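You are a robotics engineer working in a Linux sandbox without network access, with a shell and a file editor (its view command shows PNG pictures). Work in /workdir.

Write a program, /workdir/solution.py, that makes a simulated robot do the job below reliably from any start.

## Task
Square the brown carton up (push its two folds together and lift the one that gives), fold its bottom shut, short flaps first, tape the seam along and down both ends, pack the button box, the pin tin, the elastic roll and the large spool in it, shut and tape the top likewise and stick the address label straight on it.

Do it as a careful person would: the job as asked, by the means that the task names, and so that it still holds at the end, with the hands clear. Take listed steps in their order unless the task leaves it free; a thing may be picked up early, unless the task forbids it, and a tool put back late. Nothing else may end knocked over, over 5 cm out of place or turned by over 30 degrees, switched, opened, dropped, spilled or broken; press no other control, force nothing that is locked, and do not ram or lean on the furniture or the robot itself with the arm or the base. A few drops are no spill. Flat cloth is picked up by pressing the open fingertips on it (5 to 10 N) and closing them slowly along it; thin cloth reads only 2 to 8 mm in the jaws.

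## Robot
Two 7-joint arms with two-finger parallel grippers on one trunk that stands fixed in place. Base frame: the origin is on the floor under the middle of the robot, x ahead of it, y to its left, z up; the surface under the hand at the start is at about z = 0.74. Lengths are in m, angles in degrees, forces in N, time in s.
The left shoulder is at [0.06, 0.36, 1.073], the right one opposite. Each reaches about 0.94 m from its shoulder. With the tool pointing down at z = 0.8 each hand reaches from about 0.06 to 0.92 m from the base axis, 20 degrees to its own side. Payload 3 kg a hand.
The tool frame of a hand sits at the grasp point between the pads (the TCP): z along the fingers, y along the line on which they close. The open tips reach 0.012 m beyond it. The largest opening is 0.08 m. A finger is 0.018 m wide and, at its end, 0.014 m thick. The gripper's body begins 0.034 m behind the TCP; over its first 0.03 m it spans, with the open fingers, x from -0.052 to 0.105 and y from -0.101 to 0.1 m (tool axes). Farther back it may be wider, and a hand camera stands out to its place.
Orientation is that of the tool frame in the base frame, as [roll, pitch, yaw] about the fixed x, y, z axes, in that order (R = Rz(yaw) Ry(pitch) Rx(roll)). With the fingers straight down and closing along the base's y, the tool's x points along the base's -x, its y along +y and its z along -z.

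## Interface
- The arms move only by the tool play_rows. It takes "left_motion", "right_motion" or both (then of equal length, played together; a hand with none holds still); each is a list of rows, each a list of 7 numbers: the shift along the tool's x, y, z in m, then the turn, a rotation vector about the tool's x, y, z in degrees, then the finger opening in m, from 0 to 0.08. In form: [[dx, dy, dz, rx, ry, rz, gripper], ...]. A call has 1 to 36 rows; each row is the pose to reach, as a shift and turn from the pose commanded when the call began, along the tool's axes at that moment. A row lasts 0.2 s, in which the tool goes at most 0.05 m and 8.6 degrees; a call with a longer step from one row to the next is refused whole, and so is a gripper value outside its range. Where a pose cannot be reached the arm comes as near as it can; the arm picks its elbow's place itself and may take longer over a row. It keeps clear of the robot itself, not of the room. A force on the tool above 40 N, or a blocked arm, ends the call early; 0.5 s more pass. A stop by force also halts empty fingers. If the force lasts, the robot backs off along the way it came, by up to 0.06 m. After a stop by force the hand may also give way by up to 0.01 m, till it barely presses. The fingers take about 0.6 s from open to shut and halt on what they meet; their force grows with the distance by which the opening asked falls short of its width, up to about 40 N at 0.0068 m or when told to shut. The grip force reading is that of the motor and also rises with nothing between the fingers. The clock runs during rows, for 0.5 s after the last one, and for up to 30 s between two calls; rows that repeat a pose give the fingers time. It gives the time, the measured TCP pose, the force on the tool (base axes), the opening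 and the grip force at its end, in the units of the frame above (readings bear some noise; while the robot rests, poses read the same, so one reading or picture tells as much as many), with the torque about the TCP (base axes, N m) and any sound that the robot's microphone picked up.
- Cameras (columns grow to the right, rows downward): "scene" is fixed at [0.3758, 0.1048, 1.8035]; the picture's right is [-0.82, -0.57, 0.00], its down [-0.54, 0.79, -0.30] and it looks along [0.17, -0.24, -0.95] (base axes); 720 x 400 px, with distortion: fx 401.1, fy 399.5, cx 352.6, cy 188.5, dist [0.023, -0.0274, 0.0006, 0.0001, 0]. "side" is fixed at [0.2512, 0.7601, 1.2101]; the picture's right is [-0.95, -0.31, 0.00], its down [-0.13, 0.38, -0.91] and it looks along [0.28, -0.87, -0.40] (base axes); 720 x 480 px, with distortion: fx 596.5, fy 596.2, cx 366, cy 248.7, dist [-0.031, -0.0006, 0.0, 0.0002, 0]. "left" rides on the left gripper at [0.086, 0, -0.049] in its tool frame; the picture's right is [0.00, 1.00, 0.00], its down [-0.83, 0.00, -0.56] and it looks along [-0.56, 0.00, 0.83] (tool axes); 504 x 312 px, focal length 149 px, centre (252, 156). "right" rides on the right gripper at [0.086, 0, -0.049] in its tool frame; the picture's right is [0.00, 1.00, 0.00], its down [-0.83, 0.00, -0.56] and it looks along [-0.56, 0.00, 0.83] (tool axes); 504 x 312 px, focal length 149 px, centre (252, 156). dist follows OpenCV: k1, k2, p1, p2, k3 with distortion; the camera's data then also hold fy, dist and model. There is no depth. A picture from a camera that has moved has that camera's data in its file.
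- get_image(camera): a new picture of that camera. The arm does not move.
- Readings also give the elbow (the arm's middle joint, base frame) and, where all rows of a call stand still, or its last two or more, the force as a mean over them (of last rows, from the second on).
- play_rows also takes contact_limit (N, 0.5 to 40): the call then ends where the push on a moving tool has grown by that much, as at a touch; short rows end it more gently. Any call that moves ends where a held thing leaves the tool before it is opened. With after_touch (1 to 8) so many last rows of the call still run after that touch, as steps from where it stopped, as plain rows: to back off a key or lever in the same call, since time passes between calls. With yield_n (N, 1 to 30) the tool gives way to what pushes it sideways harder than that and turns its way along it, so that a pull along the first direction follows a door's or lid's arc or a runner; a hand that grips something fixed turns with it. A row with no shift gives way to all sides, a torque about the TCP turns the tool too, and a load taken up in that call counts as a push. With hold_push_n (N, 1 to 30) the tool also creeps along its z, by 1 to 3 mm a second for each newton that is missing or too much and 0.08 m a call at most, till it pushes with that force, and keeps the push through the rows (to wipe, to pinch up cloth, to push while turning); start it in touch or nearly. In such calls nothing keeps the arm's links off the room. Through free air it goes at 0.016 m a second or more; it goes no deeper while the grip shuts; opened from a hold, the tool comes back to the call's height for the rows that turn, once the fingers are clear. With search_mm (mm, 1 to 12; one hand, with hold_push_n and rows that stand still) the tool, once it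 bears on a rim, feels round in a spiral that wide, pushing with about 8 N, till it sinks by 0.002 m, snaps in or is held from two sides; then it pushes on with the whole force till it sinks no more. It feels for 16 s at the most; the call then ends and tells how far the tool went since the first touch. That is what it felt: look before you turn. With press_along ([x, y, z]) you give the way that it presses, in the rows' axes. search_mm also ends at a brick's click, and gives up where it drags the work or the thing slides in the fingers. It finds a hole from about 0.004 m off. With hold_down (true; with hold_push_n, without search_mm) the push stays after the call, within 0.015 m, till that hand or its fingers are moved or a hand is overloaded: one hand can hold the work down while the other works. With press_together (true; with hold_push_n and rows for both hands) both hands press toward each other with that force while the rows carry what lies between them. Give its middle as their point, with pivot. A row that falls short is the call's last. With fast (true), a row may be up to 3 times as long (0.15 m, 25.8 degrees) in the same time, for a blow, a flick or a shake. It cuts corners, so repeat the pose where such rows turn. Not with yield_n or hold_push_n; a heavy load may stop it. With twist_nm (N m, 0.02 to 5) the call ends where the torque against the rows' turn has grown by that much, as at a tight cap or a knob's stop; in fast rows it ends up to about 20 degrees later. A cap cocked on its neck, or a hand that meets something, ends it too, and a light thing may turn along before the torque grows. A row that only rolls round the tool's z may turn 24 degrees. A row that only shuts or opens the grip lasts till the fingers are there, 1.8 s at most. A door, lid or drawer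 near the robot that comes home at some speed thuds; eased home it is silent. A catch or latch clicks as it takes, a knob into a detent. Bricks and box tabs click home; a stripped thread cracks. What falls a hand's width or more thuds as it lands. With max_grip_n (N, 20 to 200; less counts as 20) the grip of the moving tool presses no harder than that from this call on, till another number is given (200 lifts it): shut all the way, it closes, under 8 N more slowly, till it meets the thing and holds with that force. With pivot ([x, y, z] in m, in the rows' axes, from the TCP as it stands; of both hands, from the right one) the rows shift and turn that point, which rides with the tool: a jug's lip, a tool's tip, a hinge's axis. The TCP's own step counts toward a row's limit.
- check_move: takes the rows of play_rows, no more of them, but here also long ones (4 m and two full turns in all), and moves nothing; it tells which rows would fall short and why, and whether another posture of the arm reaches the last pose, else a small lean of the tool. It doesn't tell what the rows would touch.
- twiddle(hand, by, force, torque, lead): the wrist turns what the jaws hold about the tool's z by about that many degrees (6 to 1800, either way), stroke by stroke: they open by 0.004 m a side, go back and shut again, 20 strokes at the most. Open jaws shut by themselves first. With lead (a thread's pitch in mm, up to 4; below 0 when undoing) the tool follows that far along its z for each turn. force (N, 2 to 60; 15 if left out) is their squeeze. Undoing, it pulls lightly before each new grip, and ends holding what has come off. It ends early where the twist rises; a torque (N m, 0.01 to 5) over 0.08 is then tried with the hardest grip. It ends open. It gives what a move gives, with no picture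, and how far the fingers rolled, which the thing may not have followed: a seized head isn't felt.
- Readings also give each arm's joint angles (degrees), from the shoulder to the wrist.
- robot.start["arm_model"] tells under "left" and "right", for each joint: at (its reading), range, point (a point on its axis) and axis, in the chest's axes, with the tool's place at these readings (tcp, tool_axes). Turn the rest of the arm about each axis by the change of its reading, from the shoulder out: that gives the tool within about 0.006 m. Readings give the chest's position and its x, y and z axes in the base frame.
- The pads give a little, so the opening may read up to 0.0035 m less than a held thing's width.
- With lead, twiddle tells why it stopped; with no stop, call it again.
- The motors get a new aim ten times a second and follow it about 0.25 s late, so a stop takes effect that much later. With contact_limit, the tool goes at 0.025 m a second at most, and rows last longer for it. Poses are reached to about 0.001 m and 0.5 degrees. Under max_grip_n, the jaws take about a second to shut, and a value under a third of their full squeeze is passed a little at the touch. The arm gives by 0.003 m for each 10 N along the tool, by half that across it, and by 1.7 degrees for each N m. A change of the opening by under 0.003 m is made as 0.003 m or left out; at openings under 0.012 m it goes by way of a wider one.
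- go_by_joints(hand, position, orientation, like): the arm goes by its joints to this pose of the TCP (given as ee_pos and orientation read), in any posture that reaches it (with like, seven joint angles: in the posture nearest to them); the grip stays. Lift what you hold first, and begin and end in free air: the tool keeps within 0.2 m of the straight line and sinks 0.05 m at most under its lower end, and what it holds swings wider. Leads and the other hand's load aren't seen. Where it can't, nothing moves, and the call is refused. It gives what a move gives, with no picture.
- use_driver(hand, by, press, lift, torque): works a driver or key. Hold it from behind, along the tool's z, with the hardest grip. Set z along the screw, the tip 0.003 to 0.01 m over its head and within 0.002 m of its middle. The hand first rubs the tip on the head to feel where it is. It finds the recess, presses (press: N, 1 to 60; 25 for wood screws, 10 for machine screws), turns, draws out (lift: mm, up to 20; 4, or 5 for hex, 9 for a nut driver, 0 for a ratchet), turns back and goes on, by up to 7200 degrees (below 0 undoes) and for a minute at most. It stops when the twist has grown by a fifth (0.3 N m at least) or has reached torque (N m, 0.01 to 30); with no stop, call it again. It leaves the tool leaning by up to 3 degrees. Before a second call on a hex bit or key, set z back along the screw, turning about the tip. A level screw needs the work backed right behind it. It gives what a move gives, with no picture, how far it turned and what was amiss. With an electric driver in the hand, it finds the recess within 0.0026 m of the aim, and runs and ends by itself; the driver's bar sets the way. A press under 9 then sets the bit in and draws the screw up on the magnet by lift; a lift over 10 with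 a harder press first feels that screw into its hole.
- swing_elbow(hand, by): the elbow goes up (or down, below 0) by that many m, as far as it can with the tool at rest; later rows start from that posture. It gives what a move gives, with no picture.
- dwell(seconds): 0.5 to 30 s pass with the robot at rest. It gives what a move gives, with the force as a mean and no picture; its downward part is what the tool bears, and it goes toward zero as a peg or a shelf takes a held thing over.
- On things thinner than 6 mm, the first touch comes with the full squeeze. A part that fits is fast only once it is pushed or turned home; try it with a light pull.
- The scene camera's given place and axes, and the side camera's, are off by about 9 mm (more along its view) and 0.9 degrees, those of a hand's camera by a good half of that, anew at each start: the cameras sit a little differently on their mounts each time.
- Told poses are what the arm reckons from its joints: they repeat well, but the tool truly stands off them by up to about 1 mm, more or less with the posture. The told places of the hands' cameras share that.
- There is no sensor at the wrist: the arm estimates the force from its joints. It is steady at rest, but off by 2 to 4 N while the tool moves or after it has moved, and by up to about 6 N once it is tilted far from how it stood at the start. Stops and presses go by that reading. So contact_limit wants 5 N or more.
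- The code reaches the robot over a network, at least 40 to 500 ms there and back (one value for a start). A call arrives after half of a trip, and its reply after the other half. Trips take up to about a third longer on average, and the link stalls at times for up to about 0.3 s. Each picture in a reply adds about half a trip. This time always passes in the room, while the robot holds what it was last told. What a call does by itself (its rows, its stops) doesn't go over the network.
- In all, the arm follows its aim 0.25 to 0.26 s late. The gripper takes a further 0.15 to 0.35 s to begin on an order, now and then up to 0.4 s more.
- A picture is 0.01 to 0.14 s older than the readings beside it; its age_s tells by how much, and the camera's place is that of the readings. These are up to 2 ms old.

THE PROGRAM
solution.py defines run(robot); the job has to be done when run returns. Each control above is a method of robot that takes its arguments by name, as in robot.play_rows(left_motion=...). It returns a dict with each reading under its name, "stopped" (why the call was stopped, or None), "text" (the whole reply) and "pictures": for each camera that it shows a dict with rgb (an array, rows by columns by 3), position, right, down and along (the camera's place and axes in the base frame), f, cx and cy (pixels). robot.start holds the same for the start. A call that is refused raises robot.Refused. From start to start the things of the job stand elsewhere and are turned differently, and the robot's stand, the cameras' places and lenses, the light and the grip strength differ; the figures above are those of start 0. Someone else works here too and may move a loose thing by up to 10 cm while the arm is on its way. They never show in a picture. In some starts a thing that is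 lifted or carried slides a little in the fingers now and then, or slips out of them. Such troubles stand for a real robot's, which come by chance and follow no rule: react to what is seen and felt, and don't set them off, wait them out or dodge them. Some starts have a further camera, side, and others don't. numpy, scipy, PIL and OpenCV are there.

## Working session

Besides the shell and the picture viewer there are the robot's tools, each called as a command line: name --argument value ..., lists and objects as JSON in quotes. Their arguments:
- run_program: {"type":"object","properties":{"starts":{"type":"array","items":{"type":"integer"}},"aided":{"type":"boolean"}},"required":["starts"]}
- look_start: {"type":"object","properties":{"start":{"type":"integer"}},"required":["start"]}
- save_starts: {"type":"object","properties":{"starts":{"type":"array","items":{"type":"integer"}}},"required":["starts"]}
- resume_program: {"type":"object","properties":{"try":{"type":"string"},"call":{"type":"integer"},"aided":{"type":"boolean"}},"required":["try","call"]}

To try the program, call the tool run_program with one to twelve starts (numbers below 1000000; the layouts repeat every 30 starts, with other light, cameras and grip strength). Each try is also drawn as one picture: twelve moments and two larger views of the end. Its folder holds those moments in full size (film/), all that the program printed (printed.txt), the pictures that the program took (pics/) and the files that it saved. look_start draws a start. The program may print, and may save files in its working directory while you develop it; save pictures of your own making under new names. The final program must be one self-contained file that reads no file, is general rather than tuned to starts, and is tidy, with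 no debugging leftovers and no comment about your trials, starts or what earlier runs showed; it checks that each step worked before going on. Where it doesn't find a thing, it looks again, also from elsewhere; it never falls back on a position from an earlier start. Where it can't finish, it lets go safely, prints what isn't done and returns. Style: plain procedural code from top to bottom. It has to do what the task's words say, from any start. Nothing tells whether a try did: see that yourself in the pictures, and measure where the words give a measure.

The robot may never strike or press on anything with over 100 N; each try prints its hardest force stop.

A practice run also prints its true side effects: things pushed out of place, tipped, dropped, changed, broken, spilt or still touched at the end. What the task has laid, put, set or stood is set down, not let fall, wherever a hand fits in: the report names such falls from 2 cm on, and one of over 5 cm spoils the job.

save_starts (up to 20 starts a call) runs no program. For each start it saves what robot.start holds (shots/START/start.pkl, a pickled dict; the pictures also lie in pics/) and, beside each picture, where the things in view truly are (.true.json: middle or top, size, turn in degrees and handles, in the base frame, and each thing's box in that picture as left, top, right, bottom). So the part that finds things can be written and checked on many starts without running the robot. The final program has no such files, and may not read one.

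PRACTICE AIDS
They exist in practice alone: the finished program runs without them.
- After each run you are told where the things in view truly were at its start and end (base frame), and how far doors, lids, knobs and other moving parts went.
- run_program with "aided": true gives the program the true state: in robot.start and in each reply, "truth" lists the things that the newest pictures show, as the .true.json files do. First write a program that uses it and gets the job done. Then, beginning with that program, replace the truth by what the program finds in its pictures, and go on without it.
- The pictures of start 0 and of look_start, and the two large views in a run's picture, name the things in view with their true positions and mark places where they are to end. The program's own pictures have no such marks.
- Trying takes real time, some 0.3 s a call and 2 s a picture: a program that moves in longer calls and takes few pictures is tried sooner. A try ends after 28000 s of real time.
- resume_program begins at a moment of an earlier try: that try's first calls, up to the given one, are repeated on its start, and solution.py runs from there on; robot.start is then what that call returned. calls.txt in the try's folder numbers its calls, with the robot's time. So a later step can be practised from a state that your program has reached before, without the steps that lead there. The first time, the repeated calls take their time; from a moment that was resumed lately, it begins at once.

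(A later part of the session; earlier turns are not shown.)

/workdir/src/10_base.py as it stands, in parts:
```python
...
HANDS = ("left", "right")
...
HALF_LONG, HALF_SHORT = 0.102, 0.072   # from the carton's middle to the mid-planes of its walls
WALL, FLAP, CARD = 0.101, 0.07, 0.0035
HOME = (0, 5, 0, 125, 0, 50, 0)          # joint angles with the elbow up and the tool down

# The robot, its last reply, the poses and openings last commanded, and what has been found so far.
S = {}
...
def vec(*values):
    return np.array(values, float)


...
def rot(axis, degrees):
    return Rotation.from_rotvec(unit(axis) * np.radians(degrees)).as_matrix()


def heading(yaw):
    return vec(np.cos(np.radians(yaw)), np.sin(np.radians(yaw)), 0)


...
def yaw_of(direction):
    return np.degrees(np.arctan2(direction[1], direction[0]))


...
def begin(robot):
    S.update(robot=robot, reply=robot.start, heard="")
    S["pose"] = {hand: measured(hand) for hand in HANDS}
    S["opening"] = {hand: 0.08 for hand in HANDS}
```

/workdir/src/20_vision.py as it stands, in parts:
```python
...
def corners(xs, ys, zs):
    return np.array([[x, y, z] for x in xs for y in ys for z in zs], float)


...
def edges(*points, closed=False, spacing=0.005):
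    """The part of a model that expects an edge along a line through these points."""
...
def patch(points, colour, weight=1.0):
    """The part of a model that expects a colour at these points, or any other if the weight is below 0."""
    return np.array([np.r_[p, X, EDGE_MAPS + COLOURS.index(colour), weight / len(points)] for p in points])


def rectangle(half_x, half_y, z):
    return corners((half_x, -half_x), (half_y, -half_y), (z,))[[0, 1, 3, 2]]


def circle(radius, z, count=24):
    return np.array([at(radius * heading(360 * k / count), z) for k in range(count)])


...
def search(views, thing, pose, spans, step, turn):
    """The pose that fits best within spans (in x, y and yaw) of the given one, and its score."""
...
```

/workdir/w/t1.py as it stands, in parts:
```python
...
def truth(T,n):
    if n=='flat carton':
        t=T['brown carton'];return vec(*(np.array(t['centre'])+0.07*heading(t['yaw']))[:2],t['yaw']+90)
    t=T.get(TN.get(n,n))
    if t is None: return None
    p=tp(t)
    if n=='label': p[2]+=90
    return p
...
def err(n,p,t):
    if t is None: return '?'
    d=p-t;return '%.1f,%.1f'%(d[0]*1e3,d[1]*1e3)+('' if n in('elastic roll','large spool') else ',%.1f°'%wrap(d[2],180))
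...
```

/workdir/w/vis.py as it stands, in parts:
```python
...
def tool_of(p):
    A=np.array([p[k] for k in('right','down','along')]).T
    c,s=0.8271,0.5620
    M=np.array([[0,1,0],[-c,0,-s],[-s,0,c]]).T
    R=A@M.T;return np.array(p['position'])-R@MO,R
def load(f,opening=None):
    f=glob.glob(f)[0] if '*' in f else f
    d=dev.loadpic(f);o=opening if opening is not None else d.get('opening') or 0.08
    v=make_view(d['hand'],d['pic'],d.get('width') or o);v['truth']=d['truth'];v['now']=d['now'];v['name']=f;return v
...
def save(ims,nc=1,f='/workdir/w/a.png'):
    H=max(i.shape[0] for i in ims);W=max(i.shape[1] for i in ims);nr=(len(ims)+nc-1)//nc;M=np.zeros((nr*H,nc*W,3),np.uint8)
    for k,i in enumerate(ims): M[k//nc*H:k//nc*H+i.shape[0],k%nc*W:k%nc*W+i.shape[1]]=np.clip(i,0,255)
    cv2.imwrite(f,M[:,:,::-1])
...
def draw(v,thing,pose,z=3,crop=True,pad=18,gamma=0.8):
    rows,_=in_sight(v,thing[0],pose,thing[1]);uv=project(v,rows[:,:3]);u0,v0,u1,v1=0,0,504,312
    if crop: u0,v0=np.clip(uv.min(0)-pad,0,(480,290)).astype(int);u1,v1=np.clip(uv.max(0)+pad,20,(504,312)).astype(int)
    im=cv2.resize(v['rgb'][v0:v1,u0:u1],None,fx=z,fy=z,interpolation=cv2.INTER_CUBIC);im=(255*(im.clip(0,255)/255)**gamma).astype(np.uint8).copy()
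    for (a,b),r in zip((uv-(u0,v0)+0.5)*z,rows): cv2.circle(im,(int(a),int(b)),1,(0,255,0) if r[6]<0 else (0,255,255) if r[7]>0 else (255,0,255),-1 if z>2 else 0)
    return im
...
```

View /workdir/w/a.png

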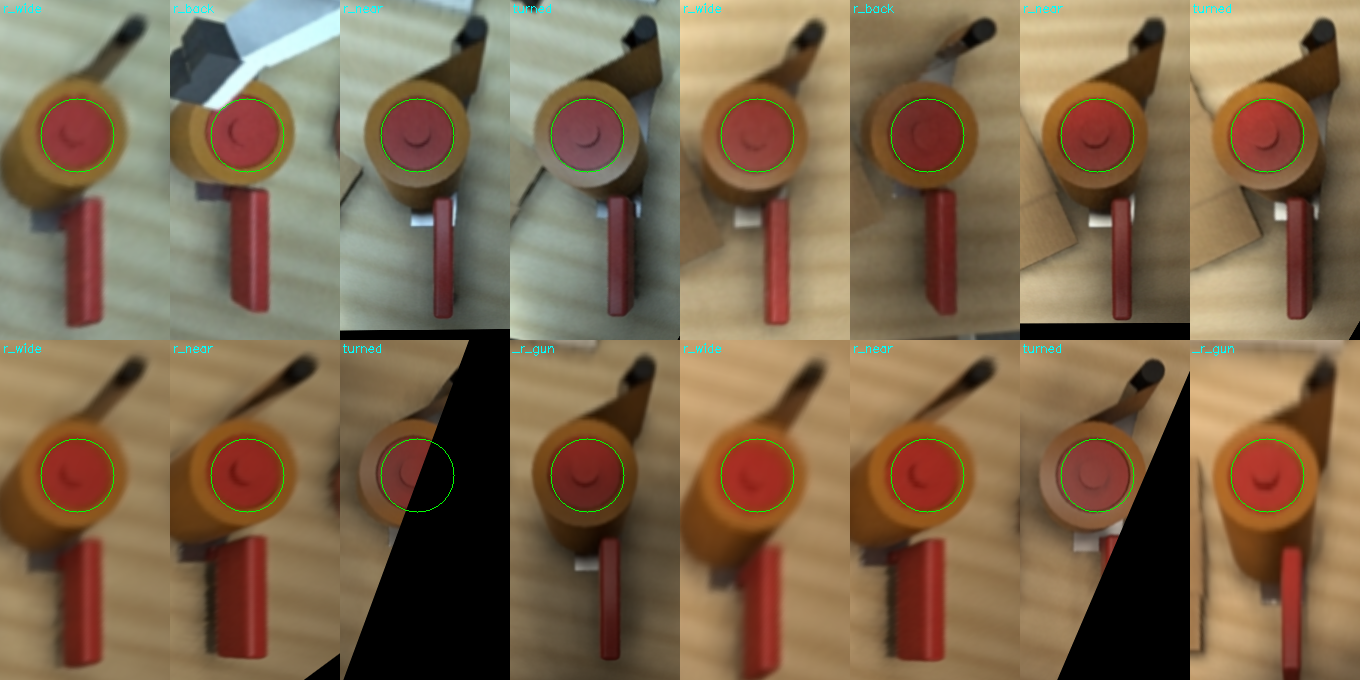

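```bash
cd /workdir/w; cat > t2.py <<'EOF'
from t1 import *
import re
for f in sorted(glob.glob('/workdir/runs/0[5-7]*/p*.pkl')):
    if '079' in f or '071' in f: continue
    d=pickle.load(open(f,'rb'))
    if d['hand'] not in HANDS: continue
    p,R=tool_of(d['pic']);t=d['truth']['brown carton']
    print(f[14:-4].replace('_start',':'),np.round(p,2),int(yaw_of(-R[:,0])),round(R[2,2],1),t['centre'],t['yaw'],end=' || ')
EOF
python3 t2.py | sed 's/  */ /g' | fold -w 4000
```

```text
050:0/p002_l_wide [0.48 0.18 1.1 ] 0 -1.0 [0.58, -0.15, 0.742] -90.0 || 050:0/p003_r_wide [ 0.48 -0.35 1.1 ] 0 -1.0 [0.58, -0.15, 0.742] -90.0 || 050:0/p005_r_gun [ 0.5 -0.5 1. ] 0 -1.0 [0.58, -0.15, 0.742] -90.0 || 053:0/p021_r_tube [ 0.4 -0.29 1.05] 0 -1.0 [0.504, -0.215, 0.742] -90.0 || 054:0/p021_r_tube [ 0.4 -0.29 1.05] 0 -1.0 [0.505, -0.282, 0.742] -90.0 || 054:0/p034_r_short [ 0.41 -0.23 1.1 ] 0 -1.0 [0.439, -0.228, 0.861] -90.0 || 055:0/p034_r_short [ 0.41 -0.23 1.1 ] 0 -1.0 [0.439, -0.228, 0.861] -90.0 || 056:0/p034_r_short [ 0.41 -0.23 1.1 ] 0 -1.0 [0.439, -0.228, 0.861] -90.0 || 056:0/p058_r_swung [ 0.49 -0.2 1.12] 0 -1.0 [0.581, -0.127, 0.861] -177.0 || 056:0/p068_r_gun [ 0.54 -0.54 1.08] 9 0.0 [0.579, -0.128, 0.861] -177.0 || 057:0/p097_r_taped [ 0.46 -0.19 1.1 ] 0 -1.0 [0.605, -0.124, 0.861] -173.0 || 057:0/p107_l_flip2 [ 0.53 -0.09 1. ] 164 -0.1 [0.513, -0.158, 0.844] -91.0 || 057:0/p108_r_flip2 [ 0.52 -0.37 1. ] -164 -0.1 [0.513, -0.158, 0.844] -91.0 || 059:0/p102_l_cut [ 0.42 -0.19 1. ] 0 -1.0 [0.587, -0.126, 0.861] -174.0 || 060:0/p118_r_upright [ 0.41 -0.23 1.08] 0 -1.0 [0.51, -0.158, 0.792] -1.0 || 060:0/p126_r_upright90 [ 0.41 -0.23 1.08] 0 -1.0 [0.439, -0.23, 0.792] 90.0 || 061:0/p124_l_spread [ 0.43 -0.23 1.05] 0 -1.0 [0.509, -0.156, 0.792] -1.0 || 062:0/p148_l_slip [0.36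 0. 1.13] -14 -1.0 [0.51, -0.158, 0.792] -2.0 || 062:0/p154_l_slip [0.36 0. 1.13] -14 -1.0 [0.51, -0.158, 0.792] -2.0 || 062:0/p160_l_slip [0.33 0.02 1.21] -21 -1.0 [0.51, -0.158, 0.792] -2.0 || 062:0/p166_l_slip [0.33 0.02 1.21] -21 -1.0 [0.51, -0.158, 0.792] -2.0 || 062:0/p169_l_packed [ 0.26 -0.2 1.22] -21 -1.0 [0.51, -0.158, 0.792] -2.0 || 063:0/p158_l_packed [ 0.43 -0.24 1.05] 0 -1.0 [0.509, -0.156, 0.792] -1.0 || 066:0/p178_r_raised [ 0.43 -0.23 1.05] 0 -1.0 [0.509, -0.158, 0.792] -2.0 || 067:0/p208_r_creased [ 0.43 -0.24 1.05] 0 -1.0 [0.435, -0.235, 0.792] 87.0 || 068:0/p160_l_packed [ 0.43 -0.23 1.05] 0 -1.0 [0.51, -0.16, 0.792] -1.0 || 068:0/p208_r_creased [ 0.43 -0.23 1.05] 0 -1.0 [0.436, -0.235, 0.792] 91.0 || 068:0/p267_r_taped [ 0.5 -0.2 1.05] 0 -1.0 [0.649, -0.112, 0.792] 2.0 || 068:0/p270_r_far [ 0.72 -0.2 1. ] -179 -1.0 [0.649, -0.112, 0.792] 2.0 || 070:0/p225_r_held [ 0.5 -0.33 1.05] 19 -1.0 [0.574, -0.13, 0.792] 6.0 || 070:0/p226_l_held [ 0.52 -0.2 0.86] 135 -0.6 [0.574, -0.13, 0.792] 6.0 || 072:0/p224_r_g [ 0.5 -0.45 1.1 ] 0 -1.0 [0.574, -0.13, 0.792] 6.0 || 072:0/p231_l_held [ 0.52 -0.2 0.86] 135 -0.6 [0.574, -0.13, 0.792] 6.0 || 072:0/p257_l_taped [ 0.48 -0.2 1.05] 0 -1.0 [0.579, -0.13, 0.792] 6.0 || 074:0/p260_r_top [ 0.58 -0.2 1. ] 6 -1.0 [0.578, -0.13, 0.792] 6.0 || 074:0/p263_r_near [ 0.44 -0.22 0.86] 6 -1.0 [0.578, -0.13, 0.792] 6.0 || 074:0/p267_r_far [ 0.71 -0.19 0.88] 175 -1.0 [0.578, -0.13, 0.792] 6.0 || 077:0/p262_r_in [ 0.62 -0.17 0.93] -99 -0.6 [0.578, -0.13, 0.792] 6.0 || 077:0/p263_l_in [0.67 0.07 0.82] -89 -0.6 [0.578, -0.13, 0.792] 6.0 || 077:0/p265_r_shut [ 0.62 -0.17 0.93] -99 -0.6 [0.578, -0.13, 0.792] 6.0 || 077:0/p267_r_up1 [ 0.62 -0.17 0.93] -99 -0.6 [0.578, -0.13, 0.792] 6.0 || 077:0/p269_r_up2 [ 0.62 -0.17 0.93] -99 -0.6 [0.578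, -0.13, 0.792] 6.0 || 077:0/p271_r_up3 [ 0.62 -0.17 0.93] -99 -0.6 [0.578, -0.13, 0.792] 6.0 || 077:0/p272_l_up3 [0.65 0.07 0.92] -90 -0.6 [0.578, -0.13, 0.792] 6.0 || 078:0/p264_l_took [0.69 0.07 0.99] -89 -0.6 [0.578, -0.13, 0.792] 6.0 || 078:0/p278_r_done [ 0.58 -0.2 0.98] -174 -1.0 [0.578, -0.129, 0.792] 6.0 || 
```

```bash
cd /workdir; python3 - <<'EOF'
import re
s=open('src/10_base.py').read()
s=s.replace('''    S.update(robot=robot, reply=robot.start, heard="")''','''    S.update(robot=robot, reply=robot.start, heard="", mount={hand: np.zeros(6) for hand in HANDS})''')
s=s.replace('''WALL, FLAP, CARD = 0.101, 0.07, 0.0035
''','''WALL, FLAP, CARD = 0.101, 0.07, 0.0035
UPRIGHT, BOTTOM_UP = 0.105, 0.172      # the height of the long flaps' hinges, either way up
''')
open('src/10_base.py','w').write(s)
EOF
cat > src/30_things.py <<'EOF'
# ---------------------------------------------------------------- what the things look like

BOARD, LABEL_HEIGHT = 0.008, 0.075           # over the table
LABEL_LONG, LABEL_SHORT = 0.114, 0.076
HUB = vec(0.035, 0.008, 0)                   # of the gun's roll, from the gun's middle, the roller lying ahead


def grid(half_x, half_y, z, count=4):
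    return corners(np.linspace(-half_x, half_x, count), np.linspace(-half_y, half_y, count), (z,))


def rim(half_x, half_y, z, count=5):
    return np.array([p for p in grid(half_x, half_y, z, count) if abs(p[0]) == half_x or abs(p[1]) == half_y])


def sides(low, high):
    """The faces between two rectangles that lie one over the other."""
    return [np.array([low[k - 1], low[k], high[k], high[k - 1]]) for k in range(4)]


def on_face(face):
    shares = (0.08, 0.36, 0.64, 0.92)
    return np.array([face[0] + a * (face[1] - face[0]) + b * (face[3] - face[0]) for a in shares for b in shares])


def slab(half_x, half_y, z, colour, margin):
    return np.vstack([edges(*rectangle(half_x, half_y, z), closed=True, spacing=(half_x + half_y) / 14),
                      patch(grid(half_x - margin, half_y - margin, z), colour, 30),
                      patch(rim(half_x + margin, half_y + margin, z), colour, -30)])


def block(half_x, half_y, foot, top, colour):
    low, high = rectangle(half_x, half_y, foot), rectangle(half_x, half_y, top)
    model = np.vstack([edges(*high, closed=True), edges(*low, closed=True),
                       patch(grid(half_x - 0.004, half_y - 0.004, top), colour, 40),
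                       patch(rim(half_x + 0.005, half_y + 0.005, top), colour, -20),
                       patch(rim(half_x + 0.005, half_y + 0.005, foot), colour, -20)])
    return model, [high] + sides(low, high)


def reel(radius, top):
    return np.vstack([edges(*circle(radius, top), closed=True), patch(circle(radius - 0.005, top, 12), "white", 15),
                      patch(circle(radius + 0.005, top, 12), "white", -15)]), []


def tape_gun():
    handle, roller = vec(-0.087, -0.0172, 0), vec(0.143, -0.051, 0)
    return np.vstack([edges(*(HUB + circle(0.0355, 0.054)), closed=True),
                      edges(*(handle + rectangle(0.064, 0.0105, 0.037))[[0, 3, 2, 1]], spacing=0.008),
                      patch(HUB + circle(0.028, 0.054, 12), "red", 20),
                      patch(HUB + circle(0.045, 0.054, 12), "orange", 20),
                      patch(handle + grid(0.05, 0.005, 0.037), "red", 20),
                      patch(roller + circle(0.004, 0.054, 4), "dark", 10)]), []


def label_on_feeder():
    feeder = corners(np.linspace(-0.014, 0.066, 4), (0.049, -0.049), (LABEL_HEIGHT,))
    return np.vstack([slab(LABEL_LONG / 2, LABEL_SHORT / 2, LABEL_HEIGHT, "white", 0.005), patch(feeder, "dark", 20)]), []


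def table_edge():
    ys = np.linspace(-0.35, 0.35, 20)
    return np.vstack([edges((0, -0.35, 0), (0, 0.35, 0), spacing=0.01), patch(corners((0.01,), ys, (0,)), "wood", 10),
                      patch(corners((-0.01,), ys, (0,)), "wood", -10)]), []


def flap(height, way, angle):
    """The face of the flap on the side way of a standing carton, turned in by angle."""
    half = vec(HALF_LONG, HALF_SHORT, 0)
    hinge, side = way * half + (height - 0.004 * abs(way[0])) * Z, np.cross(Z, way) * (half - 0.002)
    out = FLAP * rot(side, -angle) @ Z
    return np.array([hinge - side, hinge + side, hinge + side + out, hinge - side + out])


def carton(height, long, short):
    """The standing carton, its long and short flaps turned in by these angles."""
    half = HALF_LONG + CARD / 2, HALF_SHORT + CARD / 2
    low, high = rectangle(*half, 0), rectangle(*half, height - 0.004)
    walls = sides(low, high)
    flaps = [flap(height, side * way, angle) for way, angle in ((Y, long), (X, short)) for side in (1, -1)]
    parts = [edges(*low, closed=True), patch(rim(half[0] + 0.008, half[1] + 0.008, 0, 7), "card", -60),
             patch(np.vstack([on_face(wall) for wall in walls]), "card", 80)]
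    parts += [edges(a, b) for a, b in zip(low, high)] + [edges(*high, closed=True)] * (long == 90)
    return np.vstack(parts), walls + flaps


def tube(angle):
    """The opened carton lying on a long wall, its open ends ahead and behind, its short walls raised by angle."""
    length, breadth = WALL / 2 + FLAP, HALF_LONG + CARD / 2
    up = rot(X, -angle) @ -Y * (2 * HALF_SHORT + CARD)
    low = rectangle(length, breadth, 0) - up * Y / 2
    high = low + up
    faces = [high, low[[0, 3, 3, 0]] + np.outer((0, 0, 1, 1), up), low[[1, 2, 2, 1]] + np.outer((0, 0, 1, 1), up)]
    parts = [edges(*low, closed=True), edges(*high, closed=True)] + [edges(a, b) for a, b in zip(low, high)]
    parts += [patch(np.vstack([on_face(face) for face in faces]), "card", 100),
              patch(rim(length + 0.01, breadth + 0.01, 0, 7) - up * Y / 2, "card", -60)]
    return np.vstack(parts), faces


THINGS = {"flat carton": (slab(WALL / 2 + FLAP, 0.17, 0.008, "card", 0.008), []),
          "tape gun": tape_gun(),
          "label": label_on_feeder(),
          "board": (slab(0.1, 0.085, BOARD, "card", 0.007), []),
          "button box": block(0.035, 0.024, BOARD, BOARD + 0.024, "blue"),
          "pin tin": block(0.03, 0.022, BOARD, BOARD + 0.02, "yellow"),
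          "elastic roll": reel(0.027, BOARD + 0.024),
          "large spool": reel(0.02, BOARD + 0.056)}


def find(views, thing, pose, spans):
    """Searches widely by colour alone, then fits the edges. Returns the pose and its score."""
    model, faces = thing
    size = abs(model[:, :2]).max()
    step = 0.004 + size / 20
    pose, _ = search(views, (model[model[:, 6] >= 0], faces), pose, spans, step, np.degrees(step / size))
    return fit(views, thing, pose, 1.5 * step, min(spans[2], np.degrees(1.5 * step / size)))
EOF
cat > w/t2.py <<'EOF'
from t1 import *
M=pickle.load(open('/workdir/w/mounts.pkl','rb'))
S['mount']={h:M['049_start0',h] for h in HANDS}
def stand(T):
    t=T['brown carton'];c=np.array(t['centre']);i=np.array(T['brown carton inside']['top']);d=heading(t['yaw']+90)
    return vec(*(c+d*0.072*np.sign((i-c)@d))[:2],t['yaw'])
ims=[]
for f,th in(('054_start0/p021_r_tube',tube(85)),('054_start0/p034_r_short',carton(BOTTOM_UP,0,50)),('056_start0/p058_r_swung',carton(BOTTOM_UP,0,85)),('057_start0/p097_r_taped',carton(BOTTOM_UP,90,90)),('060_start0/p118_r_upright',carton(UPRIGHT,0,0)),('061_start0/p124_l_spread',carton(UPRIGHT,-87,0)),('070_start0/p225_r_held',carton(UPRIGHT,90,90)),('072_start0/p224_r_g',carton(UPRIGHT,90,90)),('072_start0/p231_l_held',carton(UPRIGHT,90,90))):
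    v=load('/workdir/runs/'+f);t=stand(v['truth']) if 'tube' not in f else vec(*v['truth']['brown carton']['centre'][:2],0)
    p,s=find([v],th,t+vec(0.01,0.01,3),(0.05,0.05,15));print(f,t,err('',p,t),round(s,2));ims.append(draw(v,th,p,z=1.1,crop=False))
save(ims,3)
EOF
cd w; python3 t2.py
```

```text
054_start0/p021_r_tube [ 0.505 -0.282  0.   ] 1.9,-14.4,0.9° 0.39
054_start0/p034_r_short [  0.511  -0.228 -90.   ] 6.2,0.3,-1.4° 0.53
056_start0/p058_r_swung [   0.5848   -0.1989 -177.    ] 2.4,-2.2,1.2° 0.45
057_start0/p097_r_taped [   0.6138   -0.1955 -173.    ] 3.6,1.1,1.0° 0.53
060_start0/p118_r_upright [ 0.5087 -0.23   -1.    ] 5.7,0.7,-1.3° 0.57
061_start0/p124_l_spread [ 0.5077 -0.228  -1.    ] 4.9,1.3,-2.0° 0.48
070_start0/p225_r_held [ 0.5815 -0.2016  6.    ] 4.4,2.3,-0.0° 0.44
072_start0/p224_r_g [ 0.5815 -0.2016  6.    ] 3.1,2.7,-0.1° 0.53
072_start0/p231_l_held [ 0.5815 -0.2016  6.    ] -20.6,4.6,-6.2° 0.07
```

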